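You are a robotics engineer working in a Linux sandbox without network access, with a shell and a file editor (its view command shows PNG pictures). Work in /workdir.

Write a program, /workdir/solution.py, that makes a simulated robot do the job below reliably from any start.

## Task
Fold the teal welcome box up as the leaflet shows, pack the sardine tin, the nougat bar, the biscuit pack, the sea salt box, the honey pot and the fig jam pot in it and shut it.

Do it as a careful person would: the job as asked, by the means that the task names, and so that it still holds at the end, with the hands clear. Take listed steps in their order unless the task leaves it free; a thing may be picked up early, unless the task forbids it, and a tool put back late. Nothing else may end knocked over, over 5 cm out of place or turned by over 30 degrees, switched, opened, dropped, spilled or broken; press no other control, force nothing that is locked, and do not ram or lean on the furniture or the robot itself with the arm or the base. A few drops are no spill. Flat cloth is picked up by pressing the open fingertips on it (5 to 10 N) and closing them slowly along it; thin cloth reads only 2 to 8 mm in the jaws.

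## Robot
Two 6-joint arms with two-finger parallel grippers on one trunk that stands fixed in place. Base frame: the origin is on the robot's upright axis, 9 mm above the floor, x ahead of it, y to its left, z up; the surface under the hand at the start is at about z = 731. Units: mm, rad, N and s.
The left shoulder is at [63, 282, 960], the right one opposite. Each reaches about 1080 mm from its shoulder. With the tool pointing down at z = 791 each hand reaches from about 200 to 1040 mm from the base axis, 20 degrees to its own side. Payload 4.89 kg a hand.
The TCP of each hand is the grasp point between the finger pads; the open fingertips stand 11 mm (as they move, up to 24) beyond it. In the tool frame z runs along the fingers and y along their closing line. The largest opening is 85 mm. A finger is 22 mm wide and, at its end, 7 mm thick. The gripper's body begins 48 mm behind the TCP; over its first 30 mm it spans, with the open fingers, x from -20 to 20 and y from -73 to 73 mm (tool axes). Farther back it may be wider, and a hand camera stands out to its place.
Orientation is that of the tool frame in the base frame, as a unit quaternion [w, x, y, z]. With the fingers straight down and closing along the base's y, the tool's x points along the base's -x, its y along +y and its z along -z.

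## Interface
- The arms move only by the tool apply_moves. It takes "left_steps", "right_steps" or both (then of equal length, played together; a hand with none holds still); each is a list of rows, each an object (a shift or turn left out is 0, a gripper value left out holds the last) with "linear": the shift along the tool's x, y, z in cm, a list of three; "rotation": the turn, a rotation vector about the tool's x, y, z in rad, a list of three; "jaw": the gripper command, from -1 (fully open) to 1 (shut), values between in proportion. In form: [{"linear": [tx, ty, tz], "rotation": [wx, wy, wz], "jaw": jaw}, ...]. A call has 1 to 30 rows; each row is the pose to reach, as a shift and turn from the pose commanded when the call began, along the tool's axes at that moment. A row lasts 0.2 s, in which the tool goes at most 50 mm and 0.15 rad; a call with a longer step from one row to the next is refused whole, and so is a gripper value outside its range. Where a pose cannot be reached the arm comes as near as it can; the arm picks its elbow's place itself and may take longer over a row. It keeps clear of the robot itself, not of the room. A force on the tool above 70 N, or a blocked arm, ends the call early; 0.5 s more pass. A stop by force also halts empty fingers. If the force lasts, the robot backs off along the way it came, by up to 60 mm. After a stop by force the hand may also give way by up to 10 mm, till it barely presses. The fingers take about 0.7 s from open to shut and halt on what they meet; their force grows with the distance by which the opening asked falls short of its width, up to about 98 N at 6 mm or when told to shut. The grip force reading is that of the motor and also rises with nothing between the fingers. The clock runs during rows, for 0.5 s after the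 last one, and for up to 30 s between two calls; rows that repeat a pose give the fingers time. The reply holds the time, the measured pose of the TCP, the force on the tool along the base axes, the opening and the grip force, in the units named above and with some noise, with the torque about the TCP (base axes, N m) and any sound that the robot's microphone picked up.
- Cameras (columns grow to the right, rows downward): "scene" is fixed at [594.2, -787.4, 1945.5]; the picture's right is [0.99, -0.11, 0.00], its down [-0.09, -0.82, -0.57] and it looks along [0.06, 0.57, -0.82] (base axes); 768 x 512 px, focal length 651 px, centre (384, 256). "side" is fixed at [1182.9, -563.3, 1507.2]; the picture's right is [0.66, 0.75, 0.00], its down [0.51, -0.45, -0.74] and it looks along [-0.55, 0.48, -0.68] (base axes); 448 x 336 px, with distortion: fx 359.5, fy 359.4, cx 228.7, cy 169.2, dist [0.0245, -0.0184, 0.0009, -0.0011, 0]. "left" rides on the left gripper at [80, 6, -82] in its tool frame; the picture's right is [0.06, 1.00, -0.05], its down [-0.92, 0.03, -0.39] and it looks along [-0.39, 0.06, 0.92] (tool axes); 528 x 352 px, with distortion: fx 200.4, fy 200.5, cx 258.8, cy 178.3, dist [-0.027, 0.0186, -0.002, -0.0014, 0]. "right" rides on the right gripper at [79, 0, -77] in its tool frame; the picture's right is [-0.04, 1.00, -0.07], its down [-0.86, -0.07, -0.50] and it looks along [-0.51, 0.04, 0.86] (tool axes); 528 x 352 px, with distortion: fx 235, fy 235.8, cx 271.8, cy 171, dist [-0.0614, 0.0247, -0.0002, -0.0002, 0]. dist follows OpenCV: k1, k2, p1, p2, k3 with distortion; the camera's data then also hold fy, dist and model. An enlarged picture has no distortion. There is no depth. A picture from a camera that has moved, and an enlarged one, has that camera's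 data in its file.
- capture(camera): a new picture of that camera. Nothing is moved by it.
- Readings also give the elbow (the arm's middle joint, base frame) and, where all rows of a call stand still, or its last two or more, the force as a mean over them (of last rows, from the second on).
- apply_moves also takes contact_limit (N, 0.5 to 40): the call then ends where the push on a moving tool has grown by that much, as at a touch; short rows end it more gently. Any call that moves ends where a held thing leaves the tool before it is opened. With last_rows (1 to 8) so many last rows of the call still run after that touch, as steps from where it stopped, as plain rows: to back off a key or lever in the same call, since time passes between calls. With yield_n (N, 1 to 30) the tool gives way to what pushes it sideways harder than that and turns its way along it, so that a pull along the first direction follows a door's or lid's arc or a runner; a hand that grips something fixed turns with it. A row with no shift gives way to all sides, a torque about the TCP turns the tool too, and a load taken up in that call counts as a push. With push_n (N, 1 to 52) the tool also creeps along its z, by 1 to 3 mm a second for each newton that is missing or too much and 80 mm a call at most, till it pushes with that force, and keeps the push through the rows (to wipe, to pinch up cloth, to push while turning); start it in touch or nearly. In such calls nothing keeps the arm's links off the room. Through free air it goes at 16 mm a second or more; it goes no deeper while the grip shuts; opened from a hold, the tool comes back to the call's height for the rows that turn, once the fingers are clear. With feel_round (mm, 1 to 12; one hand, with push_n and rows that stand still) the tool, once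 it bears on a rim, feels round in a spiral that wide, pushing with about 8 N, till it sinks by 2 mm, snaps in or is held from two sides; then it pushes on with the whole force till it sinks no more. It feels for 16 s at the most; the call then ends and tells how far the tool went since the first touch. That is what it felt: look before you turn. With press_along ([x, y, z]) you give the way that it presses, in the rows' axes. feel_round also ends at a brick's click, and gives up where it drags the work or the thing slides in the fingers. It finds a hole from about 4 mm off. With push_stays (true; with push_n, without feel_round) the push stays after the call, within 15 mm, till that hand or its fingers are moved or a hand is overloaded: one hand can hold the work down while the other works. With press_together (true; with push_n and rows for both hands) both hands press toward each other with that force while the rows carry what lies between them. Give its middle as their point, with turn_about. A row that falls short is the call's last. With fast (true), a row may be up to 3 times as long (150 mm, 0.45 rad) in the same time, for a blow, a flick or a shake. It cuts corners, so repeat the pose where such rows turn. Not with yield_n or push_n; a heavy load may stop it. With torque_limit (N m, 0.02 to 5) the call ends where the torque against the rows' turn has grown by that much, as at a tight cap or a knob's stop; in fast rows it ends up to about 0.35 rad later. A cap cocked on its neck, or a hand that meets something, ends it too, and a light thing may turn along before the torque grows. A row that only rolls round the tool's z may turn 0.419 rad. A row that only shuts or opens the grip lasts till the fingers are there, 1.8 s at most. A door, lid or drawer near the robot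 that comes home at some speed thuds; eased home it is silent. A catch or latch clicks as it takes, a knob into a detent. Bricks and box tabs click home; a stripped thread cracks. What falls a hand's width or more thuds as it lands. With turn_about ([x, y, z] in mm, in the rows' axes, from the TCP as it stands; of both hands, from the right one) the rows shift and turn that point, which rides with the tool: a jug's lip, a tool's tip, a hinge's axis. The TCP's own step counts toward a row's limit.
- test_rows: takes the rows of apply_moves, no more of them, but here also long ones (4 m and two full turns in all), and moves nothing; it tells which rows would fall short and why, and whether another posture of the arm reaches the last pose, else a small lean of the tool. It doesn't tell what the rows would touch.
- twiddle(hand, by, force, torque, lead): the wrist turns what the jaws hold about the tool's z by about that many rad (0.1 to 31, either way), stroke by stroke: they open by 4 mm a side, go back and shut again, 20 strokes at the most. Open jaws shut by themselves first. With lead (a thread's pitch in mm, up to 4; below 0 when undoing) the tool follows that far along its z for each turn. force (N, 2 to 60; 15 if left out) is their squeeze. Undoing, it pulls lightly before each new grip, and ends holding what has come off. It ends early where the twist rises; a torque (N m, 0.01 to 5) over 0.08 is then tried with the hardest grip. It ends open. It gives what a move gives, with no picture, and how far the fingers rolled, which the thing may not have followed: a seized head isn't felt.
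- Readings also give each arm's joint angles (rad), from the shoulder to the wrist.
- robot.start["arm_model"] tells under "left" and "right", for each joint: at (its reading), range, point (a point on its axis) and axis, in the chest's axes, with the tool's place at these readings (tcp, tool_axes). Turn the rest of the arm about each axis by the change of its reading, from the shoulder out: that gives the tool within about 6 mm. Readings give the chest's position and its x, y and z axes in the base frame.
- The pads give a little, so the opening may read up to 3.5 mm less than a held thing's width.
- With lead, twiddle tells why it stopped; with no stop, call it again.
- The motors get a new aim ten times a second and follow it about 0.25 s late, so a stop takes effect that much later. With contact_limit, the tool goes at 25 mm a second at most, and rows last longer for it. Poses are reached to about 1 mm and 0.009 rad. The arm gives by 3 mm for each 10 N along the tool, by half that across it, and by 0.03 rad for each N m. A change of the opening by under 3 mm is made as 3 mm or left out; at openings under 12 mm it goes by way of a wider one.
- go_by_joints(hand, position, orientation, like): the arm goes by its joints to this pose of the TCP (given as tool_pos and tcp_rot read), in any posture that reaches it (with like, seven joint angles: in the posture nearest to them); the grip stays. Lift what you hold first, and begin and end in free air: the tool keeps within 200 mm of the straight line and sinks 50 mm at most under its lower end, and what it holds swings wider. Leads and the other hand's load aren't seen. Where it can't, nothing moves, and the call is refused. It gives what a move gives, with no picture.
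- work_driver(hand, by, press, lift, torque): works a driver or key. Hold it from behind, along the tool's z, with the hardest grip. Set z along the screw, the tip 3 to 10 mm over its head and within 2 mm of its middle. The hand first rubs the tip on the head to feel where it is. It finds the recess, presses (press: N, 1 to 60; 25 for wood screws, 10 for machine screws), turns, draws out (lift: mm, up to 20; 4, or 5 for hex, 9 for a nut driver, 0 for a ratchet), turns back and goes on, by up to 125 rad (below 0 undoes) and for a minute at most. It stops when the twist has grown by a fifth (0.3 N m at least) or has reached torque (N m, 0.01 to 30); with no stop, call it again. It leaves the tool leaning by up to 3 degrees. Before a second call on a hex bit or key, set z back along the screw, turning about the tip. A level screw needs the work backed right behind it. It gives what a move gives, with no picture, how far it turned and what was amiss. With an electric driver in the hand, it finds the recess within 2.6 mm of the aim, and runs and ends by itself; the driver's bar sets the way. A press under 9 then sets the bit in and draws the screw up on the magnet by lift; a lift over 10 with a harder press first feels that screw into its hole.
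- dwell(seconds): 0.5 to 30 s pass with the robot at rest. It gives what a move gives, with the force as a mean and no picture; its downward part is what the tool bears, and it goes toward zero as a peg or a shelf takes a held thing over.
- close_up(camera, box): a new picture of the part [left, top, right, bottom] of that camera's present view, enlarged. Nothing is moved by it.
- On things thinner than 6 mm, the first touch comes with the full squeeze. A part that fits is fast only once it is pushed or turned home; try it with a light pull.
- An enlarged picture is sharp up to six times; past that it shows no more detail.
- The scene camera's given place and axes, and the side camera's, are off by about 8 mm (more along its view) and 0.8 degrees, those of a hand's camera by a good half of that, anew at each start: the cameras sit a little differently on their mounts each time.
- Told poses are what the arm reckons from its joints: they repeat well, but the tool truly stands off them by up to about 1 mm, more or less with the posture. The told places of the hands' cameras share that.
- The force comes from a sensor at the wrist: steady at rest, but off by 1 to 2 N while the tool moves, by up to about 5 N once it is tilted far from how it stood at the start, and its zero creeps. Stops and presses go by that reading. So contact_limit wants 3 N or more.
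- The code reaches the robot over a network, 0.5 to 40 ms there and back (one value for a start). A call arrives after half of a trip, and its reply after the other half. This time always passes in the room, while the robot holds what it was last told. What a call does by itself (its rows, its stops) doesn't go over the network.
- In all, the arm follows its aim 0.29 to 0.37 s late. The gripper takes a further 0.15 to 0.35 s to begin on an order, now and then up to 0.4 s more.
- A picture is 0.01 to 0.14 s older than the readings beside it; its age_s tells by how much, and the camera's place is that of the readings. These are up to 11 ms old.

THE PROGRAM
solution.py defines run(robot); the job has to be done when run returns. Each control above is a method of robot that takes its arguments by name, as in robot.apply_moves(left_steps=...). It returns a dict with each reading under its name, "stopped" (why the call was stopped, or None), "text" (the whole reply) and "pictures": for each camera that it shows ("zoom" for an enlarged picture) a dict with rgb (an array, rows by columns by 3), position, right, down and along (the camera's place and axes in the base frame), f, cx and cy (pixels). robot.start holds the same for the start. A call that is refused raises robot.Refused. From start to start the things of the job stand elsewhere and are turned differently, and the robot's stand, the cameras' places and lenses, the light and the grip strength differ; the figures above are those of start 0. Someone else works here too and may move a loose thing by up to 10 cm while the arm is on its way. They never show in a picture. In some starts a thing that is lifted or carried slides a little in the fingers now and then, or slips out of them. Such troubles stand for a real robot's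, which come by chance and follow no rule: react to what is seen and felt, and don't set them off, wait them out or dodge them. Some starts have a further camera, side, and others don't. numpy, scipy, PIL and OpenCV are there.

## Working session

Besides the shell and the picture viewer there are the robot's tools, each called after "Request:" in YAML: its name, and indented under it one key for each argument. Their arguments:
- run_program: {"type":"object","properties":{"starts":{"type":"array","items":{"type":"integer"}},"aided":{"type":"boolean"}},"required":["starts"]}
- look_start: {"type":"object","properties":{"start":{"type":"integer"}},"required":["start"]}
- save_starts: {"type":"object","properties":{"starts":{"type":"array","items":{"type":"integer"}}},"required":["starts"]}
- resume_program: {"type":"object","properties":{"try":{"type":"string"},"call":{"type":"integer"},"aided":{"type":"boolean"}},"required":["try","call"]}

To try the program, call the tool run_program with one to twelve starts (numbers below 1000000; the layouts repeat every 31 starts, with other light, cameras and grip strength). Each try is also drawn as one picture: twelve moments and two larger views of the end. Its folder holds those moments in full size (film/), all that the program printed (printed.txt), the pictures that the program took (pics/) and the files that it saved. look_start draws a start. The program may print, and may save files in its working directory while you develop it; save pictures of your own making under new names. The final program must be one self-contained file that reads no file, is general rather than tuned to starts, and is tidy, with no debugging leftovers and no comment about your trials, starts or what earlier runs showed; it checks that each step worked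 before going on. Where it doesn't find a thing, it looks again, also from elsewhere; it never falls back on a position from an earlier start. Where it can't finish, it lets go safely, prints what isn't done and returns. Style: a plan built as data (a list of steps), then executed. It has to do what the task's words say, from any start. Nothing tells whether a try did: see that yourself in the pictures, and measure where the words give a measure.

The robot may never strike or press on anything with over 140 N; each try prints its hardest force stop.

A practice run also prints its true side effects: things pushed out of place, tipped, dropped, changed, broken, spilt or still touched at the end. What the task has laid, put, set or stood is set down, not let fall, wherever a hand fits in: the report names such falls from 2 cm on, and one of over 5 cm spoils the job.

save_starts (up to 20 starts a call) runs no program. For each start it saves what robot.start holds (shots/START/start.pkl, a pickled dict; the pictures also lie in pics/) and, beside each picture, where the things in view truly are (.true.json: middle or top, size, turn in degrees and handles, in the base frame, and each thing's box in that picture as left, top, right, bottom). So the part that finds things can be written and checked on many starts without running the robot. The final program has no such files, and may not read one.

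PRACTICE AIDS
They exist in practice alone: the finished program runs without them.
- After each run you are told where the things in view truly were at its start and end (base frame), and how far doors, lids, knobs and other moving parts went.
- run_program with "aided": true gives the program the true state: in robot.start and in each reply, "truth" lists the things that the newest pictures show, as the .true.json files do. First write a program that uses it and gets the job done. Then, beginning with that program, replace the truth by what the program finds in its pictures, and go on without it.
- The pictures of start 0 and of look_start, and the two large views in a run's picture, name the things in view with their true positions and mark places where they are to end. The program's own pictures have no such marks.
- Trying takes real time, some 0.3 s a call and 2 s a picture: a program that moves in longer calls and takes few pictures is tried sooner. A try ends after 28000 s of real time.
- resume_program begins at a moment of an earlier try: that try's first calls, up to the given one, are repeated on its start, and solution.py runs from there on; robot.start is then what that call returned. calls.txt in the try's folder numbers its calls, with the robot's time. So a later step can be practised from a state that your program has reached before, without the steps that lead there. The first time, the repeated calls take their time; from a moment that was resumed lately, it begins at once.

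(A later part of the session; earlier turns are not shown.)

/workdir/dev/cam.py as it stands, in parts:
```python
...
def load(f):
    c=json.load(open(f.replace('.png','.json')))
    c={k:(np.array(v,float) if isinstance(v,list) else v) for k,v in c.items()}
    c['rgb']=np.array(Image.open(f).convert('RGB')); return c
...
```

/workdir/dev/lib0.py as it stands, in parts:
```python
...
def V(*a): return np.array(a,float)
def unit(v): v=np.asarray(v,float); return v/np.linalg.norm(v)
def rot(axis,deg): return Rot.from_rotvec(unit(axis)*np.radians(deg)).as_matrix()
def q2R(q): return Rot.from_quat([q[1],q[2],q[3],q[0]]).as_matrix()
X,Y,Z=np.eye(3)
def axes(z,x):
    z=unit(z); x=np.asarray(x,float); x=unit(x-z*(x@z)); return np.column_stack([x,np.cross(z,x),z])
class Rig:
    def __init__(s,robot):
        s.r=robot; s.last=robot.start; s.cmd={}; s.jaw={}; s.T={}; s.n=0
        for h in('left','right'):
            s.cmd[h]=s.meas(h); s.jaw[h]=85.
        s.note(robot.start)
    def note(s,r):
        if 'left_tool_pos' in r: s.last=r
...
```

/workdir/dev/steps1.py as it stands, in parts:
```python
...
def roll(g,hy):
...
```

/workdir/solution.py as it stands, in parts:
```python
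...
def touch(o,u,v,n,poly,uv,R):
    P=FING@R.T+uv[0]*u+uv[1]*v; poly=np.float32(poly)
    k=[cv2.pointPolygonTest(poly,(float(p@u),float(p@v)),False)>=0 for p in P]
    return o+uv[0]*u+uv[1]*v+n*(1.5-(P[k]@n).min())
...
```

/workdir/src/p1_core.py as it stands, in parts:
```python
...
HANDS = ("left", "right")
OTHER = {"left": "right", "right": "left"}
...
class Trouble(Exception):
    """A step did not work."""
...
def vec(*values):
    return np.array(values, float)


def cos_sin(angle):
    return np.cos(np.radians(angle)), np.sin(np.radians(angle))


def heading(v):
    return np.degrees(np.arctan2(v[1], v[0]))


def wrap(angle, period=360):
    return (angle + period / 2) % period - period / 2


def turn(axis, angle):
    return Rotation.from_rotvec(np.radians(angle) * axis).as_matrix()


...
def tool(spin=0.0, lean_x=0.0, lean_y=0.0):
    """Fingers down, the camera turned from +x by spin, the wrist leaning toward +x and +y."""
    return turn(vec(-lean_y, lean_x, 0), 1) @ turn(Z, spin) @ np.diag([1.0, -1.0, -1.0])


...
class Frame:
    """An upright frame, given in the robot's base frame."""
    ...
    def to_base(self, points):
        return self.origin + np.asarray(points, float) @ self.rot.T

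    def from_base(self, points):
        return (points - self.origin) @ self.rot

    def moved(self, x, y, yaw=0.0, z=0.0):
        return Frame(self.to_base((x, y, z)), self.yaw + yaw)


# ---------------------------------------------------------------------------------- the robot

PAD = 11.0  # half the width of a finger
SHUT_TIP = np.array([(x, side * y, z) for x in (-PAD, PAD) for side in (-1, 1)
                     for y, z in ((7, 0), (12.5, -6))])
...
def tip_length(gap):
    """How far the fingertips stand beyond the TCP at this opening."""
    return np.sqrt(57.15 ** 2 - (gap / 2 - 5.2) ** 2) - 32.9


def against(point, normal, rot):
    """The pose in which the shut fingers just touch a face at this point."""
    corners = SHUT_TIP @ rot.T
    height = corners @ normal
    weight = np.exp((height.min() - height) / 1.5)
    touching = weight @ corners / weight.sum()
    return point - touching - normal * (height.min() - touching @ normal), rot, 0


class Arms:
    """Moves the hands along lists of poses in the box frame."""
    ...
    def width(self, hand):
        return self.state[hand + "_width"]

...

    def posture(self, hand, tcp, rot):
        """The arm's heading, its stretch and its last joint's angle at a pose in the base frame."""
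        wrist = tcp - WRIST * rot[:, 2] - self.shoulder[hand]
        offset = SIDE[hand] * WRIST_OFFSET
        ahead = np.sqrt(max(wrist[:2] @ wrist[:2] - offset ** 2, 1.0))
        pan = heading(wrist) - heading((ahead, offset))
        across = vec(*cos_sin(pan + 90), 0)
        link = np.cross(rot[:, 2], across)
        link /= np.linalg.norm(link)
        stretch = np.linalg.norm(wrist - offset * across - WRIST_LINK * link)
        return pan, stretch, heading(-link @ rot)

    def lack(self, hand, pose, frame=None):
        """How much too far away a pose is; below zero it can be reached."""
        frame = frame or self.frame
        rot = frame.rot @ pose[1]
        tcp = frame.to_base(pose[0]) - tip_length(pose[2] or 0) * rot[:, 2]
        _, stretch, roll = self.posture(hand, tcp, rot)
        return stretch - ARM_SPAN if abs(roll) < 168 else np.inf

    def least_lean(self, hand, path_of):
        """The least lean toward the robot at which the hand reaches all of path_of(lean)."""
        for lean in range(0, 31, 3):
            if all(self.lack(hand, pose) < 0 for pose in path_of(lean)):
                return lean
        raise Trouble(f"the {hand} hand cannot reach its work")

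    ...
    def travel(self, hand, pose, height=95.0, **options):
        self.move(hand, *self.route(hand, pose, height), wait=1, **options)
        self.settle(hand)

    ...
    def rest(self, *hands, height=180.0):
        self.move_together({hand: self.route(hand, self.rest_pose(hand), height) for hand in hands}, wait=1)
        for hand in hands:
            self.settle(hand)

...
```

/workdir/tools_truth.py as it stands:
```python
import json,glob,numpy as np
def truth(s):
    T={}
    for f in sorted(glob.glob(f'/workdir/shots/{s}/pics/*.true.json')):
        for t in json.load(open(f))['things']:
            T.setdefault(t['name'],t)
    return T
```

View /workdir/pics/a.png

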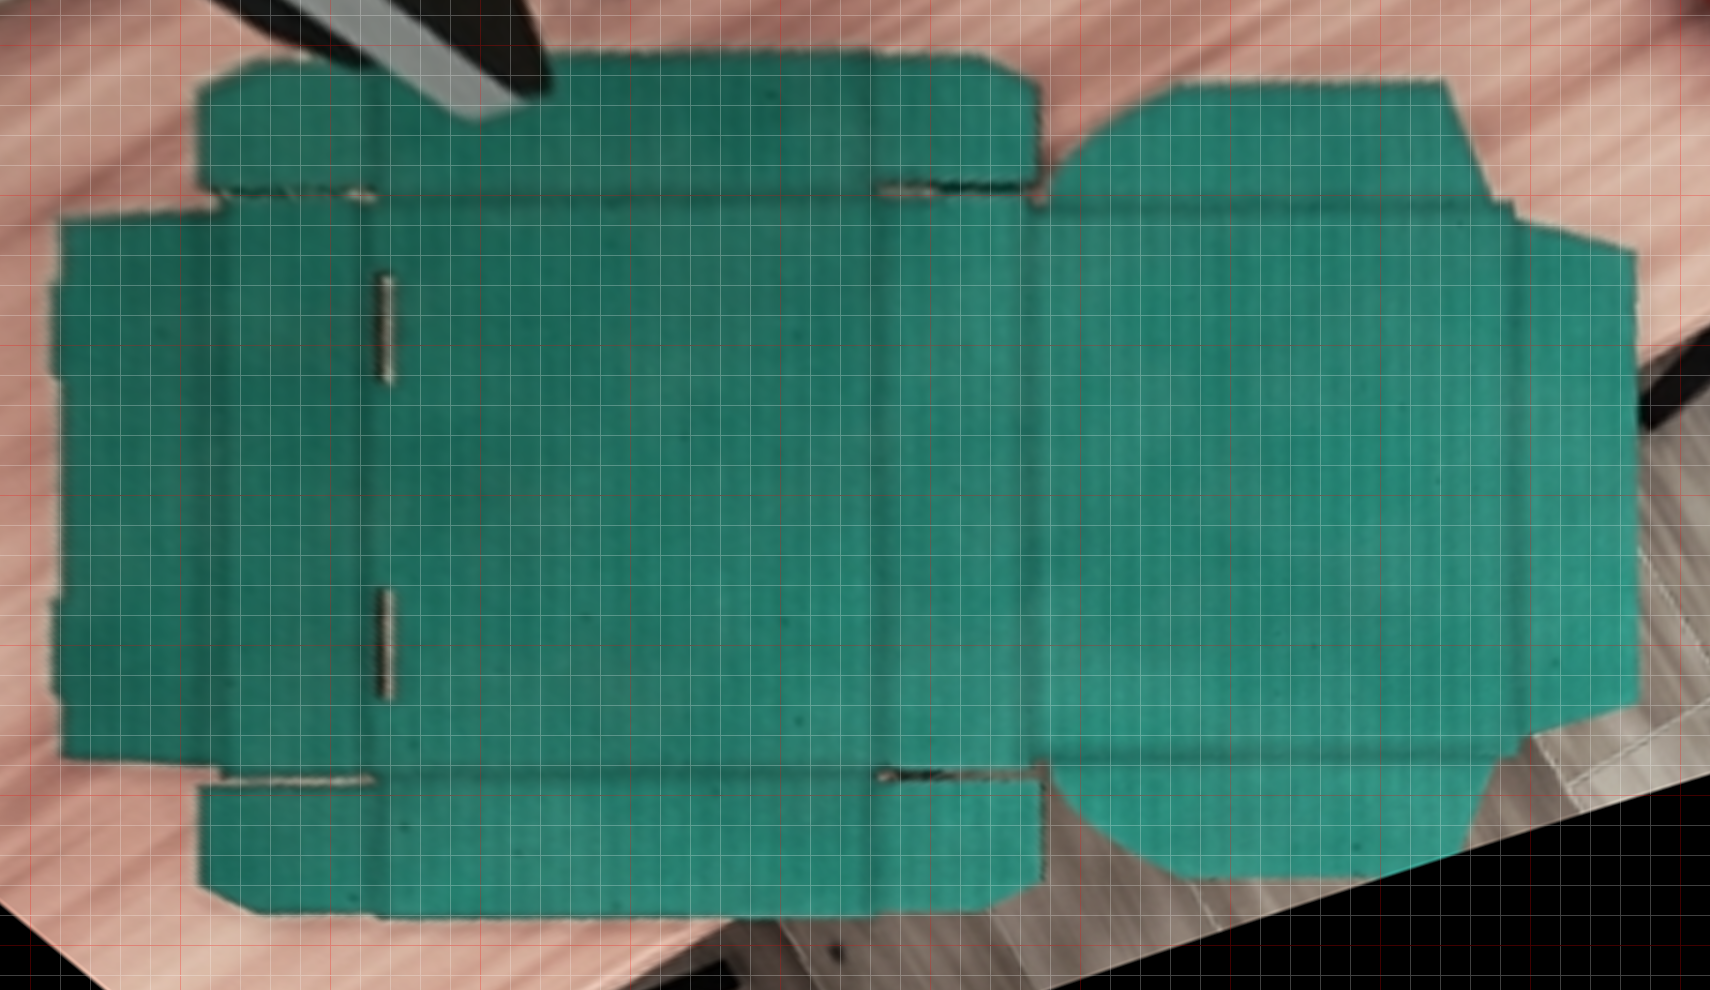

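```bash
cd /workdir && cat > src/p2_box.py <<'E'

# ---------------------------------------------------------------------------------- the box

HALF_X, HALF_Y, LID_HALF = 96.5, 86.5, 92.0
WALL, LID, FLAP, CARD = 49.1, 163.0, 40.2, 3.0
SIDE_EDGE, FRONT_EDGE, FLAP_EDGE, EAR_HINGE = 145.6, -189.3, 338.8, 83.3


def blank_panels():
    """Each panel's parent, the way it extends from its crease, and its outline, beginning on the crease."""
    def mirrored(*corners):
        return np.array([*corners, *((-x, y) for x, y in corners[::-1])])

    panels = {"floor": (None, Y, mirrored((HALF_X, -HALF_Y), (HALF_X, HALF_Y))),
              "front wall": ("floor", -Y, mirrored((98, -HALF_Y), (98, -135.7))),
              "wall top": ("front wall", -Y, mirrored((93.5, -135.7), (93.5, -142.5))),
              "inner wall": ("wall top", -Y, mirrored((93.5, -142.5), (90.5, FRONT_EDGE))),
              "back wall": ("floor", Y, mirrored((HALF_X, HALF_Y), (HALF_X, 135.6))),
              "lid": ("back wall", Y, mirrored((LID_HALF, 135.6), (LID_HALF, 298.6))),
              "flap": ("lid", Y, mirrored((86.5, 298.6), (75.5, FLAP_EDGE)))}
    for name, sign in (("far", -1), ("near", 1)):
        def outline(*corners):
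            return np.array(corners) * (sign, 1)

        side = name + " side"
        panels[side] = "floor", sign * X, outline((HALF_X, -EAR_HINGE), (SIDE_EDGE, -EAR_HINGE),
                                                  (SIDE_EDGE, EAR_HINGE), (HALF_X, EAR_HINGE))
        for ear, end, tip in ((" front ear", -1, 142), (" back ear", 1, 139)):
            panels[name + ear] = side, end * Y, (1, end) * outline(
                (100, EAR_HINGE), (144, EAR_HINGE), (144, tip - 19), (134, tip), (100, tip))
        panels[name + " wing"] = "lid", sign * X, outline(
            (LID_HALF, 140), (106, 147), (120, 163), (132, 187), (132, 274), (LID_HALF, 291))
    return panels


PANELS = blank_panels()
LOCKED = ("far side", "near side", "far front ear", "near front ear", "front wall", "wall top", "inner wall")


def panel_poses(frame, angles):
    """For each panel, the rotation and shift that take the flat blank's points into the base frame."""
    poses = {None: (frame.rot, frame.origin)}
    for name, (parent, way, outline) in PANELS.items():
        rot, shift = poses[parent]
        crease, fold = vec(*outline[0], CARD / 2), turn(np.cross(way, Z), angles[name])
        poses[name] = rot @ fold, shift + rot @ (crease - fold @ crease)
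    del poses[None]
    return poses


def panel_solids(frame, angles):
    return {name: prism(PANELS[name][2], 0, CARD, *pose) for name, pose in panel_poses(frame, angles).items()}


def hanging_on(panel):
    """The panel and all that turn with it."""
    return [panel] + [name for child in PANELS if PANELS[child][0] == panel for name in hanging_on(child)]


# ---------------------------------------------------------------------------------- seeing the box

def sample(image, pixels):
    """The image's values at these pixels; NaN outside it."""
    flat = pixels.reshape(-1, 2).astype(np.float32)
    grid = np.resize(flat, (len(flat) // 1024 + 1, 1024, 2))
    values = cv2.remap(image, grid, None, cv2.INTER_LINEAR, borderValue=(np.nan,) * 4)
    return values.reshape(-1, *image.shape[2:])[:len(flat)].reshape(*pixels.shape[:-1], *image.shape[2:])


class View:
    """One picture, with its camera's place and the hands that may hide parts of it."""

    def __init__(self, camera, picture, hands, error):
        self.camera, self.hands = camera, hands
        self.rgb = picture["rgb"].astype(np.float32)
        self.told = vec(*picture["position"]), np.column_stack([picture[key] for key in ("right", "down", "along")])
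        self.focal = vec(picture["f"], picture.get("fy", picture["f"]))
        self.centre = vec(picture["cx"], picture["cy"]) - 0.5
        self.dist = vec(*picture.get("dist", np.zeros(5)))
        self.correct(error)
        red, green, blue = cv2.split(cv2.GaussianBlur(self.rgb, (0, 0), 0.6))
        self.cool = (green + blue) / 2 - red
        self.teal = ramp(self.cool / (red + green + blue + 15), 0.03, 0.14) * ramp(
            abs(green - blue) / (green + blue + 15), 0.3, 0.2)

    def correct(self, error):
        place, axes = self.told
        self.place, self.axes = place + axes @ error[:3], axes @ turn(error[3:], 1)

    def project(self, points):
        x, y, depth = np.moveaxis((points - self.place) @ self.axes, -1, 0)
        x, y = x / np.maximum(depth, 1), y / np.maximum(depth, 1)
        k1, k2, p1, p2, k3 = self.dist
        r2 = np.minimum(x * x + y * y, 2.8)
        scale = 1 + r2 * (k1 + r2 * (k2 + r2 * k3)) + 2 * np.clip(p1 * y + p2 * x, -0.01, 0.01)
        return self.centre + self.focal * np.stack([x * scale + p2 * r2, y * scale + p1 * r2], -1)

    def rays(self, pixels):
        plain = cv2.undistortPoints(((pixels - self.centre) / self.focal).reshape(-1, 1, 2), np.eye(3), self.dist)
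        return raised(plain[:, 0], 1) @ self.axes.T

    def hidden(self, points):
        """Which points lie behind a hand."""
        depth = cast(self.place, points.reshape(-1, 3) - self.place, self.hands)[0]
        return depth.reshape(points.shape[:-1]) < 1


def find_edges(view, frame, angles, reach):
    """Match the box's expected outline with the edges of teal in the picture, up to `reach` pixels away.

    Returns {panel: (flat points, pixels found, outward normals)} and the number of points tried.
    """
    solids = list(panel_solids(frame, angles).values())
    steps = np.arange(-reach - 2, reach + 2.1, 0.5)
    matches, tried = {}, 0
    for name, (rot, shift) in panel_poses(frame, angles).items():
        flat, outward = rim_points(PANELS[name][2], 6)
        flat = raised(flat, CARD * ((view.place - shift) @ rot[:, 2] > 0))
        points = flat @ rot.T + shift
        pixels = view.project(points)
        along = view.project(points + np.cross(Z, raised(outward, 0)) @ rot.T) - pixels
        normals = unit(along[:, ::-1] * (1, -1))
        normals *= np.sign(np.sum(normals * (view.project(points + raised(outward, 0) @ rot.T) - pixels), 1))[:, None]
        profile = pixels[:, None] + steps[:, None] * normals[:, None]
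        cool, teal = sample(view.cool, profile), sample(view.teal, profile)
        usable = np.isfinite(cool).all(1) & ~view.hidden(points)
        for offset in (-4, -1.5, 1.5, 4):
            usable &= cast(view.place, view.rays(pixels + offset * normals), solids)[1] == (offset < 0)
        fall = np.nan_to_num(cool[:, 3:-5] - cool[:, 5:-3])
        fits = (teal[:, :-8] > 0.6) & (teal[:, 8:] < 0.4)
        best = np.argmax(fall * fits * (1 - 0.4 * abs(steps[4:-4]) / reach), 1)
        weight = np.maximum(fall, 0) ** 2 * (abs(np.arange(fall.shape[1]) - best[:, None]) <= 3) + 1e-9
        found = pixels + normals * (weight @ steps[4:-4] / weight.sum(1))[:, None]
        keep = usable & fits[np.arange(len(best)), best]
        matches[name] = flat[keep], found[keep], normals[keep]
        tried += usable.sum()
    return matches, tried


class Eyes:
    """Keeps the box frame and the panels' angles in line with the pictures."""

    def __init__(self, arms, angles):
        self.arms, self.angles = arms, angles
        self.errors = {camera: np.zeros(6) for camera in (*HANDS, "scene")}

    def look(self, camera):
        picture = self.arms.robot.capture(camera=camera)["pictures"][camera]
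        return View(camera, picture, self.arms.solids(), self.errors[camera])

    def search(self, views, span, span_yaw):
        """Shift the box to where the most of it falls on teal, from coarse to fine."""
        poses = panel_poses(Frame(np.zeros(3), 0), self.angles)
        points = []
        for name, (rot, shift) in poses.items():
            flat, outward = rim_points(PANELS[name][2], 35)
            points.extend(raised(flat - 4 * outward, CARD) @ rot.T + shift)
        while span > 8:
            frame = self.arms.frame
            shifts = raised(np.array(list(product(np.linspace(-span, span, 17), repeat=2))), 0)
            yaws = frame.yaw + np.linspace(-span_yaw, span_yaw, 11)
            placed = np.array([Frame(frame.origin, yaw).to_base(points) + shifts[:, None] for yaw in yaws])
            teal = np.max([np.nan_to_num(sample(view.teal, view.project(placed))) for view in views], 0).mean(-1)
            i, j = np.unravel_index(teal.argmax(), teal.shape)
            self.arms.frame = Frame(frame.origin + shifts[j], yaws[i])
            span, span_yaw = span / 4, span_yaw / 3

    def fit(self, views, height_doubt=0.0, cameras=(), reaches=(12, 6, 3)):
        """Fit the box's outline to the views, along with the errors of the given cameras' mounts.

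        Returns the share of the visible outline that was found where it belongs.
        """
        frame, angles, errors = self.arms.frame, dict(self.angles), dict(self.errors)
        loose = [name for name, angle in angles.items() if angle not in (0, 90)]
        doubt = vec(30, 30, 8, height_doubt, *[5] * len(loose), *[4, 4, 7, 0.6, 0.6, 0.6] * len(cameras))

        def adopt(scaled):
            change = scaled * doubt
            self.arms.frame = frame.moved(*change[:4])
            self.angles.update({name: angles[name] + step for name, step in zip(loose, change[4:])})
            for camera, step in zip(cameras, change[4 + len(loose):].reshape(-1, 6)):
                self.errors[camera] = errors[camera] + step
            for view in views:
                view.correct(self.errors[view.camera])

        def misses(scaled, matches):
            adopt(scaled)
            poses = panel_poses(self.arms.frame, self.angles)
            parts = []
            for view, match in zip(views, matches):
                points = np.vstack([flat @ poses[name][0].T + poses[name][1] for name, (flat, _, _) in match.items()])
                _, found, normals = map(np.vstack, zip(*match.values()))
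                parts.append(np.sum((view.project(points) - found) * normals, 1))
            return np.concatenate([*parts, 0.7 * scaled])

        scaled = np.zeros(len(doubt))
        for reach in reaches:
            matches, tried = zip(*(find_edges(view, self.arms.frame, self.angles, reach) for view in views))
            scaled = least_squares(misses, scaled, args=(matches,), loss="cauchy", f_scale=reach / 4, max_nfev=15).x
            good = np.sum(abs(misses(scaled, matches)[:-len(doubt)]) < 1.2)
        return good / max(sum(tried), 30)

    def track_box(self, hand):
        """Find the box again from where the hand is; if it has moved far, search for it."""
        frame, angles = self.arms.frame, dict(self.angles)
        views = [self.look(hand)]
        if self.fit(views) > 0.6:
            return
        self.arms.frame = frame
        self.angles.update(angles)
        views += [self.look("scene"), self.look(OTHER[hand])]
        self.search(views, 120, 30)
        if self.fit(views, reaches=(16, 10, 6, 3)) < 0.45:
            self.arms.frame = frame
            self.angles.update(angles)
            raise Trouble("the box is not seen clearly")

    def agreement(self, view, panel, choices):
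        """How well the picture agrees with each choice of angles for a panel and those that hang on it."""
        frame, moving = self.arms.frame, hanging_on(panel)
        region = np.zeros(view.teal.shape, np.uint8)
        for choice in choices:
            poses = panel_poses(frame, {**self.angles, **choice})
            for name in moving:
                corners = view.project(raised(PANELS[name][2], CARD / 2) @ poses[name][0].T + poses[name][1])
                cv2.fillConvexPoly(region, np.clip(corners, -2000, 2000).astype(np.int32), 1)
        pixels = np.argwhere(cv2.dilate(region, np.ones((7, 7))))[:, ::-1]
        pixels = pixels[np.random.default_rng(0).permutation(len(pixels))[:9000]]
        rays, seen = view.rays(pixels), view.teal[pixels[:, 1], pixels[:, 0]] - 0.6
        others = [solid for name, solid in panel_solids(frame, self.angles).items() if name not in moving]
        depth, teal = cast(view.place, rays, others)
        hands = cast(view.place, rays, view.hands)[0]
        scores = []
        for choice in choices:
            solids = panel_solids(frame, {**self.angles, **choice})
            own_depth, own_teal = cast(view.place, rays, [solids[name] for name in moving])
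            scores.append(seen @ (np.where(own_depth < depth, own_teal, teal) & np.isinf(hands)))
        return np.array(scores)

    def measure_angle(self, hand, panel, limit=125):
        angles = np.arange(0.5, limit, 1.5)
        scores = self.agreement(self.look(hand), panel, [{panel: angle} for angle in angles])
        self.angles[panel] = angles[scores.argmax()]
        return self.angles[panel]
E
python3 - <<'E'
s=open('/workdir/src/p1_core.py').read()
s=s.replace('''def cos_sin(angle):''','''def unit(v):
    return v / np.maximum(np.linalg.norm(v, axis=-1, keepdims=True), 1e-9)


def raised(points, height):
    return np.concatenate([points, np.full((*points.shape[:-1], 1), float(height))], -1)


def ramp(value, zero, one):
    return np.clip((value - zero) / (one - zero), 0, 1)


def cos_sin(angle):''')
s=s.replace('''

# ---------------------------------------------------------------------------------- the robot
''','''

def rectangle(x0, x1, y0, y1):
    return np.array([(x0, y0), (x1, y0), (x1, y1), (x0, y1)], float)


def edge_normals(outline):
    normals = unit((np.roll(outline, -1, 0) - outline)[:, ::-1] * (1, -1))
    return normals * np.sign(normals[0] @ (outline[0] - outline.mean(0)))


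def rim_points(outline, spacing):
    """Points along a convex outline, with their outward normals."""
    points, normals = [], []
    for start, end, normal in zip(outline, np.roll(outline, -1, 0), edge_normals(outline)):
        count = max(1, int(np.linalg.norm(end - start) / spacing))
        points.extend(start + (end - start) * (np.arange(count)[:, None] + 0.5) / count)
        normals.extend([normal] * count)
    return np.array(points), np.array(normals)


def outside(points, outline):
    """About how far points lie outside a convex outline; below zero they lie inside."""
    normals = edge_normals(outline)
    return (points[..., :2] @ normals.T - np.sum(normals * outline, 1)).max(-1)


def prism(outline, low, high, rot, shift):
    """A convex solid as the normals and offsets of its faces; the two flat faces come first."""
    sides = edge_normals(outline)
    normals = np.vstack([Z, -Z, raised(sides, 0)]) @ rot.T
    return normals, vec(high, -low, *np.sum(sides * outline, 1)) + normals @ shift


def cast(origin, rays, solids):
    """How far each ray goes till it meets a solid, and whether it meets one of the flat faces."""
    depth, flat = np.full(len(rays), np.inf), np.zeros(len(rays), bool)
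    for normals, offsets in solids:
        slope = rays @ normals.T + 1e-12
        reach = (offsets - normals @ origin) / slope
        entries = np.where(slope < 0, reach, -np.inf)
        entry = entries.max(1)
        met = (0 < entry) & (entry < np.minimum(depth, np.where(slope > 0, reach, np.inf).min(1)))
        depth[met], flat[met] = entry[met], entries[met].argmax(1) < 2
    return depth, flat


# ---------------------------------------------------------------------------------- the robot
''')
s=s.replace('''def against(point''','''def hand_blocks(gap):
    """The hand as blocks (x0, x1, y0, y1, z0, z1) along the tool's axes, measured from the fingertips."""
    half = gap / 2
    finger = [(PAD, half, half + 7, -6, 0), (PAD, half, half + 12.5, -38, -6),
              (14, half, half + 29, -60, -38), (19.5, half / 2, 50 + half / 2, -80, -60)]
    blocks = [(-x, x, side * y0, side * y1, z0, z1) for x, y0, y1, z0, z1 in finger for side in (-1, 1)]
    back = 24 - tip_length(gap)
    body = [(-19.5, 19.5, 62 + half / 4, -120, -80), (-56, 40, 40, -260, -102), (40, 97, 45, -140, -108)]
    return blocks + [(x0, x1, -y, y, z0 + back, z1 + back) for x0, x1, y, z0, z1 in body]


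def against(point''')
s=s.replace('''    def posture(self''','''    def solids(self):
        """Both hands in the base frame, a little enlarged and without their cameras."""
        solids = []
        for hand in HANDS:
            tcp, rot = self.tcp(hand)
            gap = np.clip(self.width(hand), 0, 85)
            for *sides, low, high in hand_blocks(gap)[:-1]:
                outline = rectangle(*sides)
                outline += 3 * np.sign(outline - outline.mean(0))
                solids.append(prism(outline, low, high + 3, rot, tcp + tip_length(gap) * rot[:, 2]))
        return solids

    def posture(self''')
open('/workdir/src/p1_core.py','w').write(s)
E
cat > dev/off.py <<'E'
import sys,pickle,time,glob,numpy as np,cv2
sys.path[:0]=['/workdir','/workdir/dev']
from tools_truth import truth
from PIL import Image
np.set_printoptions(precision=1,suppress=True,linewidth=200)
for f in sorted(glob.glob('/workdir/src/p[0-9]*.py')): exec(compile(open(f).read(),f,'exec'))
class Fake:
    def __init__(s,n): s.start=pickle.load(open(f'/workdir/shots/{n}/start.pkl','rb'))
    def capture(s,camera): return s.start
def true_frame(T):
    b=T['teal welcome box']; return Frame(vec(*b['centre'][:2],b['foot_top_z'][0]),b['yaw'])
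def save(ims,cols,f='/workdir/pics/a.png'):
    ims=[np.clip(i,0,255).astype(np.uint8) for i in ims]; h=max(i.shape[0] for i in ims); w=max(i.shape[1] for i in ims)
    M=np.zeros((h*-(-len(ims)//cols),w*cols,3),np.uint8)
    for n,i in enumerate(ims): M[n//cols*h:n//cols*h+i.shape[0],n%cols*w:n%cols*w+i.shape[1]]=i if i.ndim==3 else i[...,None]
    Image.fromarray(M).save(f)
E
cat > dev/t1.py <<'E'
exec(open('/workdir/dev/off.py').read())
ims=[]
for n in map(int,sys.argv[1:]):
    t=time.time(); A=Arms(Fake(n)); E=Eyes(A,dict.fromkeys(PANELS,0.0)); V=[E.look(c) for c in('left','right','scene')]
    F=true_frame(truth(n)); E.search(V,320,60); e0=F.from_base(A.frame.origin),wrap(A.frame.yaw-F.yaw); t1=time.time()-t
    q=E.fit(V,10,('left','right','scene'),(16,10,6,3)); print(n,e0[0],'%.1f'%e0[1],F.from_base(A.frame.origin),'%.1f q%.2f %.1fs %.1fs'%(wrap(A.frame.yaw-F.yaw),q,t1,time.time()-t))
    v=V[0]; px=np.indices((352,528))[::-1].reshape(2,-1).T; m=np.isfinite(cast(v.place,v.rays(px),v.hands)[0]).reshape(352,528); im=v.rgb.copy(); im[m,0]+=90; ims.append(im)
save(ims[:4],2)
E
python3 dev/t1.py 1 8 11 3 22 29 0 2 28
```

```text
1 [-15.4 -14.9   8. ] -1.3 [-2.4 -0.7 -1.3] -0.7 q0.99 0.3s 1.1s
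8 [-4.9  2.8 -1. ] 0.3 [-1.1 -0.8 -0.2] 0.8 q0.98 0.2s 1.0s
11 [ 5.7  0.4 -5. ] -5.0 [-2.5 -1.8  2.9] 0.0 q0.99 0.2s 1.1s
3 [-1.6 -5.1  7. ] -1.3 [-4.3 -3.6 -6.8] -0.6 q1.00 0.2s 0.9s
22 [-3.2 -2.7 -2. ] -0.7 [-4.3 -3.3  1.6] -0.2 q0.99 0.2s 0.9s
29 [ 2.1 -0.7  1. ] 0.0 [-0.5 -4.1  6.1] -0.1 q0.99 0.2s 0.9s
0 [-3. -1.  9.] -1.0 [ 2.  -1.4  5.3] 0.4 q0.95 0.2s 1.1s
2 [-14.6   3.3   7. ] -4.0 [ 1.9 -0.8  3.1] -0.3 q0.99 0.2s 0.9s
28 [-14.    6.1   2. ] 0.0 [-3.4  4.8  1.8] 0.3 q0.98 0.2s 0.9s
```

View /workdir/pics/a.png

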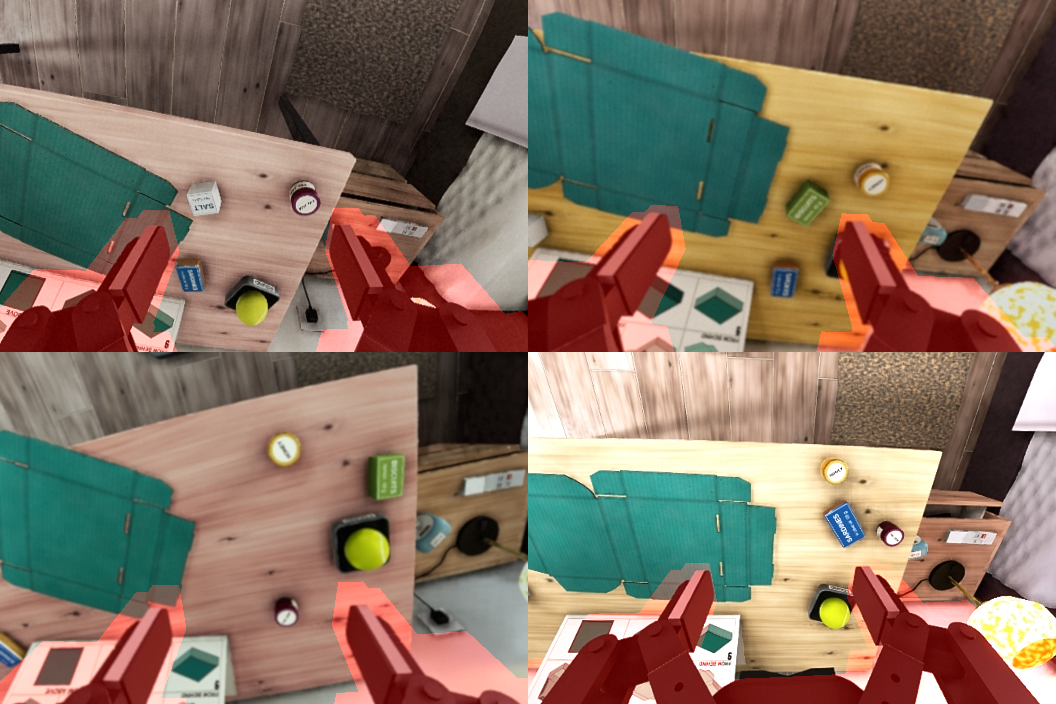

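```bash
cd /workdir && cat > src/p4_survey.py <<'E'

# ---------------------------------------------------------------------------------- getting ready

def find_blank(job):
    """Find the flat box and, from several views of it and a touch, how the cameras really sit."""
    arms, eyes = job.arms, job.eyes
    arms.rest(*HANDS)
    views = [eyes.look(camera) for camera in eyes.errors]
    eyes.search(views, 320, 60)
    if eyes.fit(views, 10, tuple(eyes.errors), (16, 10, 6, 3)) < 0.6:
        raise Trouble("the flat box is not found")
    for hand, y in (("left", -10), ("right", 150)):
        for place, spin, lean_x, lean_y in (((60, 0, 130), 0, 18, 0), ((50, -40, 110), 85, 0, -20),
                                            ((50, 40, 110), -85, 0, 20)):
            def pose(lean):
                return vec(*place) + y * Y, tool(spin, lean_x + lean, lean_y), 0

            arms.travel(hand, pose(arms.least_lean(hand, lambda lean: [pose(lean)])))
            views.append(eyes.look(hand))
        if hand == "right":
            rot = tool(0, arms.least_lean(hand, lambda lean: [(vec(0, 60, 95), tool(0, lean), 0)]))
            arms.touch(hand, (0, 60), rot)
            tip, rot = arms.pose(hand)
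            arms.frame = arms.frame.moved(0, 0, z=(tip + SHUT_TIP @ rot.T)[:, 2].min() - CARD)
        arms.rest(hand)
    eyes.errors = {camera: np.zeros(6) for camera in eyes.errors}
    if eyes.fit(views, 0.1, tuple(eyes.errors)) < 0.85:
        raise Trouble("the views of the box do not agree")
    job.views = views
E
cat > src/dev_log.py <<'E'


import pickle, traceback
np.set_printoptions(precision=1, suppress=True, linewidth=200)
class Log:
    def __init__(s, robot):
        s.r = robot; s.start = robot.start; s.Refused = robot.Refused; s.shots = []; s.T = {}; s.last = robot.start; s.tag = ''; s.job = None; s.note(robot.start)
    def note(s, r):
        if 'left_tool_pos' in r: s.last = r
        s.fresh = {t['name']: t for t in r.get('truth') or []}; s.T.update(s.fresh); return r
    def capture(s, camera):
        r = s.note(s.r.capture(camera=camera)); j = s.job
        p = dict(r['pictures'][camera]); p['rgb'] = cv2.imencode('.png', p['rgb'])[1]
        s.shots.append(dict(camera=camera, tag=s.tag, pic=p, T=dict(s.T), fresh=list(s.fresh), state={k: v for k, v in s.last.items() if k not in ('pictures', 'truth')},
                            frame=(j.arms.frame.origin, j.arms.frame.yaw), angles=dict(j.angles), errors=dict(j.eyes.errors)))
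        return r
    def __getattr__(s, k):
        return lambda **a: s.note(getattr(s.r, k)(**a))
    def err(s):
        b = s.T['teal welcome box']; F = Frame(vec(*b['centre'][:2], b['foot_top_z'][0]), b['yaw']); f = s.job.arms.frame
        return '%s %.1f' % (F.from_base(f.origin), wrap(f.yaw - F.yaw))
    def dump(s):
        pickle.dump(dict(shots=s.shots, start={k: v for k, v in s.start.items() if k != 'pictures'}), open('log.pkl', 'wb'))
E
cat > src/dev_a.py <<'E'
class Job: pass
def look_pose(arms, hand, point, distance=250):
    toward = arms.frame.from_base(arms.shoulder[hand]) - point
    for lean in range(0, 51, 5):
        rot = turn(Z, heading(toward)) @ tool(0, lean)
        pose = point - rot @ (vec(80, 0, -91) + distance * vec(-0.26, 0, 0.966)), rot, 85
        if arms.lack(hand, pose) < -15: return pose
def run(robot):
    L = Log(robot); j = L.job = Job(); j.arms = Arms(L); j.angles = dict.fromkeys(PANELS, 0.0); j.eyes = Eyes(j.arms, j.angles)
    try:
        L.tag = 'survey'; find_blank(j); print(L.err(), j.eyes.errors['left'], j.eyes.errors['right'])
        A = j.arms
        for hand in HANDS:
            for n, t in list(L.T.items()):
                if n.split()[0] in ('teal', 'tennis', 'grey'): continue
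                p = A.frame.from_base(vec(*t['centre']))
                if (p[1] > 30) != (hand == 'right'): continue
                L.tag = n; A.travel(hand, look_pose(A, hand, p), 150); j.eyes.look(hand)
    except Exception: traceback.print_exc()
    L.dump()
E
cat > build.sh <<'E'
#!/bin/bash
cd /workdir; cat src/p[0-9]*.py $(for d in "$@"; do echo src/dev_$d.py; done) > solution.py; python3 -c "import solution" && wc -l solution.py
E
chmod +x build.sh; mv src/p3_fold.py src/p6_fold.py; ./build.sh log a
```

```text
1020 solution.py
```

Request:
run_program:
  starts: [1,3,8,11]
  aided: true

```text
start 1: the program ran to its end; ended at 62 s after 32 calls; force stops 0; side effects: none; picture: runs/042_start1/film.png
truly, at the start (base frame, mm): teal welcome box middle [829.0, -92.0, 733.0], turned 148.0 degrees; sardine tin middle [986.0, 96.0, 743.0], turned 2.0 degrees; teal welcome box inside top [828.0, -93.0, 735.0], turned 148.0 degrees; nougat bar middle [752.0, -493.0, 744.0], turned -93.0 degrees; biscuit pack middle [956.0, -416.0, 748.0], turned -106.0 degrees; sea salt box middle [795.0, 147.0, 748.0], turned -81.0 degrees; honey pot middle [650.0, -486.0, 751.0], turned 134.0 degrees; fig jam pot middle [793.0, 305.0, 751.0], turned -52.0 degrees; teal welcome box right front ear middle [787.0, 68.0, 733.0], turned to -0.0 degrees (shut 90.0, open 0.0); teal welcome box lid flap middle [658.0, -361.0, 733.0], turned to 0.0 degrees (shut 90.0, open 0.0); teal welcome box right side middle [726.0, -27.0, 733.0], turned to 0.0 degrees (shut 90.0, open 0.0); teal welcome box lid middle [713.0, -275.0, 733.0], turned to 0.0 degrees (shut 90.0, open 0.0); teal welcome box left lid wing middle [805.0, -337.0, 733.0], turned to 0.0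 degrees (shut 90.0, open 0.0); teal welcome box right lid wing middle [617.0, -219.0, 733.0], turned to 0.0 degrees (shut 90.0, open 0.0); teal welcome box inner wall middle [918.0, 49.0, 733.0], turned to -0.0 degrees (shut 90.0, open 0.0); teal welcome box wall top middle [903.0, 26.0, 733.0], turned to -0.0 degrees (shut 90.0, open 0.0)
truly, at the end (base frame, mm): teal welcome box middle [829.0, -92.0, 734.0], turned 148.0 degrees; sardine tin middle [986.0, 96.0, 743.0], turned 2.0 degrees; teal welcome box inside top [828.0, -93.0, 735.0], turned 148.0 degrees; nougat bar middle [752.0, -493.0, 744.0], turned -93.0 degrees; biscuit pack middle [956.0, -416.0, 748.0], turned -106.0 degrees; sea salt box middle [795.0, 147.0, 748.0], turned -81.0 degrees; honey pot middle [650.0, -486.0, 751.0], turned 134.0 degrees; fig jam pot middle [793.0, 305.0, 751.0], turned -52.0 degrees; teal welcome box lid flap middle [658.0, -361.0, 733.0], turned to -0.0 degrees (shut 90.0, open 0.0); teal welcome box left lid wing middle [805.0, -337.0, 734.0], turned to 0.0 degrees (shut 90.0, open 0.0); teal welcome box lid middle [713.0, -275.0, 734.0], turned to -0.0 degrees (shut 90.0, open 0.0); teal welcome box right front ear middle [787.0, 68.0, 734.0], turned to -0.0 degrees (shut 90.0, open 0.0); tennis ball middle [1055.0, 219.0, 769.0], turned -124.0 degrees; grey lost property dish middle [1055.0, 219.0, 744.0], turned -124.0 degrees; teal welcome box right lid wing middle [617.0, -219.0, 734.0], turned to 0.0 degrees (shut 90.0, open 0.0); teal welcome box inner wall middle [918.0, 49.0, 733.0], turned to -0.0 degrees (shut 90.0, open 0.0)
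truly, parts that move: teal welcome box right front ear turns from 90 (shut) to 0 (open) degrees: -0 at the start, -0 to -0 on the way, -0 at the end; teal welcome box lid flap turns from 90 (shut) to 0 (open) degrees: 0 at the start, 0 to 0 on the way, -0 at the end; teal welcome box right side turns from 90 (shut) to 0 (open) degrees: 0 at the start, 0 to 0 on the way, 0 at the end; teal welcome box lid turns from 90 (shut) to 0 (open) degrees: 0 at the start, 0 to 0 on the way, -0 at the end; teal welcome box left lid wing turns from 90 (shut) to 0 (open) degrees: 0 at the start, 0 to 0 on the way, 0 at the end; teal welcome box right lid wing turns from 90 (shut) to 0 (open) degrees: 0 at the start, 0 to 0 on the way, 0 at the end; teal welcome box inner wall turns from 90 (shut) to 0 (open) degrees: -0 at the start, -0 to -0 on the way, -0 at the end; teal welcome box wall top turns from 90 (shut) to 0 (open) degrees: -0 at the start, -0 to -0 on the way, -0 at the end
[ 0.4 -0.1  0.2] -0.3 [-0.4 -0.  -1.4  0.   0.  -0.2] [ 3.4  0.8 -8.6 -0.  -0.1 -0.1]

start 3: the program ran to its end; ended at 59 s after 32 calls; force stops 0; side effects: none; picture: runs/042_start3/film.png
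truly, at the start (base frame, mm): teal welcome box middle [773.0, 15.0, 735.0], turned 176.0 degrees; sardine tin middle [731.0, 343.0, 744.0], turned -148.0 degrees; teal welcome box inside top [773.0, 14.0, 736.0], turned 176.0 degrees; nougat bar middle [684.0, -384.0, 744.0], turned 159.0 degrees; biscuit pack middle [628.0, -458.0, 748.0], turned -87.0 degrees; sea salt box middle [874.0, -385.0, 750.0], turned 2.0 degrees; honey pot middle [627.0, 311.0, 752.0], turned 121.0 degrees; fig jam pot middle [748.0, 432.0, 752.0], turned 50.0 degrees; teal welcome box right front ear middle [661.0, 137.0, 735.0], turned to -0.0 degrees (shut 90.0, open 0.0); teal welcome box inner wall middle [786.0, 181.0, 735.0], turned to -0.0 degrees (shut 90.0, open 0.0); teal welcome box wall top middle [784.0, 154.0, 735.0], turned to -0.0 degrees (shut 90.0, open 0.0); teal welcome box front wall middle [782.0, 126.0, 735.0], turned to -0.0 degrees (shut 90.0, open 0.0); teal welcome box lid flap middle [749.0, -303.0, 735.0], turned to 0.0 degrees (shut 90.0, open 0.0); teal welcome box right side middle [652.0, 25.0, 735.0], turned to 0.0 degrees (shut 90.0, open 0.0); teal welcome box right lid wing middle [646.0, -196.0, 735.0], turned to 0.0 degrees (shut 90.0, open 0.0); teal welcome box lid middle [757.0, -201.0, 735.0], turned to 0.0 degrees (shut 90.0, open 0.0)
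truly, at the end (base frame, mm): teal welcome box middle [773.0, 15.0, 735.0], turned 176.0 degrees; sardine tin middle [731.0, 343.0, 744.0], turned -148.0 degrees; teal welcome box inside top [773.0, 14.0, 736.0], turned 176.0 degrees; nougat bar middle [684.0, -384.0, 744.0], turned 159.0 degrees; biscuit pack middle [628.0, -458.0, 748.0], turned -87.0 degrees; sea salt box middle [874.0, -385.0, 750.0], turned 2.0 degrees; honey pot middle [627.0, 311.0, 752.0], turned 121.0 degrees; fig jam pot middle [748.0, 432.0, 752.0], turned 50.0 degrees; teal welcome box lid flap middle [749.0, -303.0, 735.0], turned to -0.0 degrees (shut 90.0, open 0.0); tennis ball middle [933.0, 335.0, 770.0], turned -107.0 degrees; teal welcome box left lid wing middle [867.0, -213.0, 735.0], turned to 0.0 degrees (shut 90.0, open 0.0); grey lost property dish middle [933.0, 335.0, 745.0], turned -107.0 degrees; teal welcome box lid middle [757.0, -201.0, 735.0], turned to -0.0 degrees (shut 90.0, open 0.0); teal welcome box inner wall middle [786.0, 181.0, 735.0], turned to -0.0 degrees (shut 90.0, open 0.0); teal welcome box wall top middle [784.0, 154.0, 735.0], turned to -0.0 degrees (shut 90.0, open 0.0); teal welcome box left back ear middle [885.0, -104.0, 735.0], turned to 0.0 degrees (shut 90.0, open 0.0)
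truly, parts that move: teal welcome box right front ear turns from 90 (shut) to 0 (open) degrees: -0 at the start, -0 to -0 on the way, -0 at the end; teal welcome box inner wall turns from 90 (shut) to 0 (open) degrees: -0 at the start, -0 to -0 on the way, -0 at the end; teal welcome box wall top turns from 90 (shut) to 0 (open) degrees: -0 at the start, -0 to -0 on the way, -0 at the end; teal welcome box front wall turns from 90 (shut) to 0 (open) degrees: -0 at the start, -0 to -0 on the way, -0 at the end; teal welcome box lid flap turns from 90 (shut) to 0 (open) degrees: 0 at the start, 0 to 0 on the way, -0 at the end; teal welcome box right side turns from 90 (shut) to 0 (open) degrees: 0 at the start, 0 to 0 on the way, 0 at the end; teal welcome box right lid wing turns from 90 (shut) to 0 (open) degrees: 0 at the start, 0 to 0 on the way, 0 at the end; teal welcome box lid turns from 90 (shut) to 0 (open) degrees: 0 at the start, 0 to 0 on the way, -0 at the end
[-0.5 -0.3 -0.3] -0.6 [ -2.1  -0.2 -10.1  -0.1  -0.1   0.2] [-3.   0.7 -0.3 -0.   0.1  0.2]

start 8: the program ran to its end; ended at 61 s after 32 calls; force stops 0; side effects: none; picture: runs/042_start8/film.png
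truly, at the start (base frame, mm): teal welcome box middle [766.0, 94.0, 743.0], turned 165.0 degrees; sardine tin middle [1032.0, 308.0, 753.0], turned -3.0 degrees; teal welcome box inside top [766.0, 92.0, 744.0], turned 165.0 degrees; nougat bar middle [881.0, -466.0, 752.0], turned 13.0 degrees; biscuit pack middle [845.0, 335.0, 757.0], turned 149.0 degrees; sea salt box middle [922.0, -155.0, 758.0], turned 169.0 degrees; honey pot middle [795.0, 427.0, 759.0], turned -42.0 degrees; fig jam pot middle [652.0, -294.0, 759.0], turned -98.0 degrees; teal welcome box lid flap middle [686.0, -214.0, 743.0], turned to 0.0 degrees (shut 90.0, open 0.0); teal welcome box right front ear middle [678.0, 233.0, 743.0], turned to -0.0 degrees (shut 90.0, open 0.0); teal welcome box inner wall middle [808.0, 255.0, 743.0], turned to -0.0 degrees (shut 90.0, open 0.0); teal welcome box wall top middle [801.0, 229.0, 743.0], turned to -0.0 degrees (shut 90.0, open 0.0); teal welcome box lid middle [711.0, -116.0, 743.0], turned to -0.0 degrees (shut 90.0, open 0.0); teal welcome box front wall middle [794.0, 202.0, 743.0], turned to -0.0 degrees (shut 90.0, open 0.0); teal welcome box right lid wing middle [603.0, -91.0, 743.0], turned to 0.0 degrees (shut 90.0, open 0.0); teal welcome box left lid wing middle [818.0, -147.0, 743.0], turned to 0.0 degrees (shut 90.0, open 0.0)
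truly, at the end (base frame, mm): teal welcome box middle [767.0, 94.0, 743.0], turned 165.0 degrees; sardine tin middle [1032.0, 308.0, 753.0], turned -3.0 degrees; teal welcome box inside top [766.0, 93.0, 744.0], turned 165.0 degrees; nougat bar middle [881.0, -466.0, 752.0], turned 13.0 degrees; biscuit pack middle [845.0, 335.0, 757.0], turned 149.0 degrees; sea salt box middle [922.0, -155.0, 758.0], turned 169.0 degrees; honey pot middle [795.0, 427.0, 759.0], turned -42.0 degrees; fig jam pot middle [652.0, -294.0, 759.0], turned -98.0 degrees; teal welcome box lid flap middle [686.0, -214.0, 743.0], turned to -0.0 degrees (shut 90.0, open 0.0); tennis ball middle [964.0, 438.0, 778.0], turned 172.0 degrees; grey lost property dish middle [964.0, 438.0, 753.0], turned 172.0 degrees; teal welcome box inner wall middle [809.0, 256.0, 743.0], turned to -0.0 degrees (shut 90.0, open 0.0); teal welcome box lid middle [712.0, -116.0, 743.0], turned to 0.0 degrees (shut 90.0, open 0.0); teal welcome box wall top middle [802.0, 229.0, 743.0], turned to -0.0 degrees (shut 90.0, open 0.0); teal welcome box left lid wing middle [818.0, -147.0, 743.0], turned to 0.0 degrees (shut 90.0, open 0.0); teal welcome box right lid wing middle [604.0, -91.0, 743.0], turned to 0.0 degrees (shut 90.0, open 0.0)
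truly, parts that move: teal welcome box lid flap turns from 90 (shut) to 0 (open) degrees: 0 at the start, 0 to 0 on the way, -0 at the end; teal welcome box right front ear turns from 90 (shut) to 0 (open) degrees: -0 at the start, -0 to -0 on the way, 0 at the end; teal welcome box inner wall turns from 90 (shut) to 0 (open) degrees: -0 at the start, -0 to -0 on the way, -0 at the end; teal welcome box wall top turns from 90 (shut) to 0 (open) degrees: -0 at the start, -0 to -0 on the way, -0 at the end; teal welcome box lid turns from 90 (shut) to 0 (open) degrees: -0 at the start, -0 to -0 on the way, 0 at the end; teal welcome box front wall turns from 90 (shut) to 0 (open) degrees: -0 at the start, -0 to -0 on the way, 0 at the end; teal welcome box right lid wing turns from 90 (shut) to 0 (open) degrees: 0 at the start, 0 to 0 on the way, 0 at the end; teal welcome box left lid wing turns from 90 (shut) to 0 (open) degrees: 0 at the start, 0 to 0 on the way, 0 at the end
[-0.1  0.8 -0.1] 0.2 [ 1.6  1.5  2.6 -0.1 -0.1 -0.1] [ 2.9 -4.7 -1.1 -0.   0.2  0.2]

start 11: the program ran to its end; ended at 63 s after 33 calls; force stops 0; side effects: none; picture: runs/042_start11/film.png
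truly, at the start (base frame, mm): teal welcome box middle [718.0, 46.0, 747.0], turned 161.0 degrees; sardine tin middle [975.0, -193.0, 756.0], turned 29.0 degrees; teal welcome box inside top [717.0, 45.0, 748.0], turned 161.0 degrees; nougat bar middle [738.0, -381.0, 757.0], turned 39.0 degrees; biscuit pack middle [616.0, 556.0, 760.0], turned 8.0 degrees; sea salt box middle [924.0, -318.0, 761.0], turned 158.0 degrees; honey pot middle [577.0, 396.0, 763.0], turned -145.0 degrees; fig jam pot middle [865.0, 409.0, 763.0], turned 156.0 degrees; teal welcome box lid middle [647.0, -159.0, 747.0], turned to 0.0 degrees (shut 90.0, open 0.0); teal welcome box back wall middle [682.0, -59.0, 747.0], turned to -0.0 degrees (shut 90.0, open 0.0); teal welcome box right lid wing middle [541.0, -126.0, 747.0], turned to 0.0 degrees (shut 90.0, open 0.0); teal welcome box lid flap middle [614.0, -255.0, 747.0], turned to 0.0 degrees (shut 90.0, open 0.0); teal welcome box left lid wing middle [751.0, -198.0, 747.0], turned to 0.0 degrees (shut 90.0, open 0.0); teal welcome box right back ear middle [567.0, -19.0, 747.0], turned to 0.0 degrees (shut 90.0, open 0.0); teal welcome box left back ear middle [796.0, -98.0, 747.0], turned to 0.0 degrees (shut 90.0, open 0.0); tennis ball middle [729.0, 533.0, 782.0], turned -78.0 degrees
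truly, at the end (base frame, mm): teal welcome box middle [718.0, 46.0, 747.0], turned 161.0 degrees; sardine tin middle [975.0, -193.0, 756.0], turned 29.0 degrees; teal welcome box inside top [717.0, 45.0, 748.0], turned 161.0 degrees; nougat bar middle [738.0, -381.0, 757.0], turned 39.0 degrees; biscuit pack middle [616.0, 556.0, 760.0], turned 8.0 degrees; sea salt box middle [924.0, -318.0, 761.0], turned 158.0 degrees; honey pot middle [577.0, 396.0, 763.0], turned -145.0 degrees; fig jam pot middle [865.0, 409.0, 763.0], turned 156.0 degrees; tennis ball middle [729.0, 533.0, 782.0], turned -78.0 degrees; grey lost property dish middle [729.0, 533.0, 758.0], turned -78.0 degrees; teal welcome box left lid wing middle [751.0, -198.0, 747.0], turned to 0.0 degrees (shut 90.0, open 0.0); teal welcome box inner wall middle [772.0, 204.0, 747.0], turned to -0.0 degrees (shut 90.0, open 0.0); teal welcome box left back ear middle [796.0, -98.0, 747.0], turned to 0.0 degrees (shut 90.0, open 0.0); teal welcome box wall top middle [763.0, 178.0, 747.0], turned to -0.0 degrees (shut 90.0, open 0.0); teal welcome box front wall middle [754.0, 152.0, 747.0], turned to -0.0 degrees (shut 90.0, open 0.0); teal welcome box left front ear middle [869.0, 113.0, 747.0], turned to -0.0 degrees (shut 90.0, open 0.0)
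truly, parts that move: teal welcome box lid turns from 90 (shut) to 0 (open) degrees: 0 at the start, 0 to 0 on the way, -0 at the end; teal welcome box back wall turns from 90 (shut) to 0 (open) degrees: -0 at the start, -0 to -0 on the way, 0 at the end; teal welcome box right lid wing turns from 90 (shut) to 0 (open) degrees: 0 at the start, 0 to 0 on the way, -0 at the end; teal welcome box lid flap turns from 90 (shut) to 0 (open) degrees: 0 at the start, 0 to 0 on the way, -0 at the end; teal welcome box left lid wing turns from 90 (shut) to 0 (open) degrees: 0 at the start, 0 to 0 on the way, 0 at the end; teal welcome box right back ear turns from 90 (shut) to 0 (open) degrees: 0 at the start, 0 to 0 on the way, 0 at the end; teal welcome box left back ear turns from 90 (shut) to 0 (open) degrees: 0 at the start, 0 to 0 on the way, 0 at the end; teal welcome box right front ear turns from 90 (shut) to 0 (open) degrees: -0 at the start, -0 to -0 on the way, -0 at the end
[1.2 0.8 0.1] 0.1 [ 2.2 -3.4  5.8 -0.1 -0.3  0.3] [-3.2 -7.6 -4.  -0.3  0.1  0.3]
```

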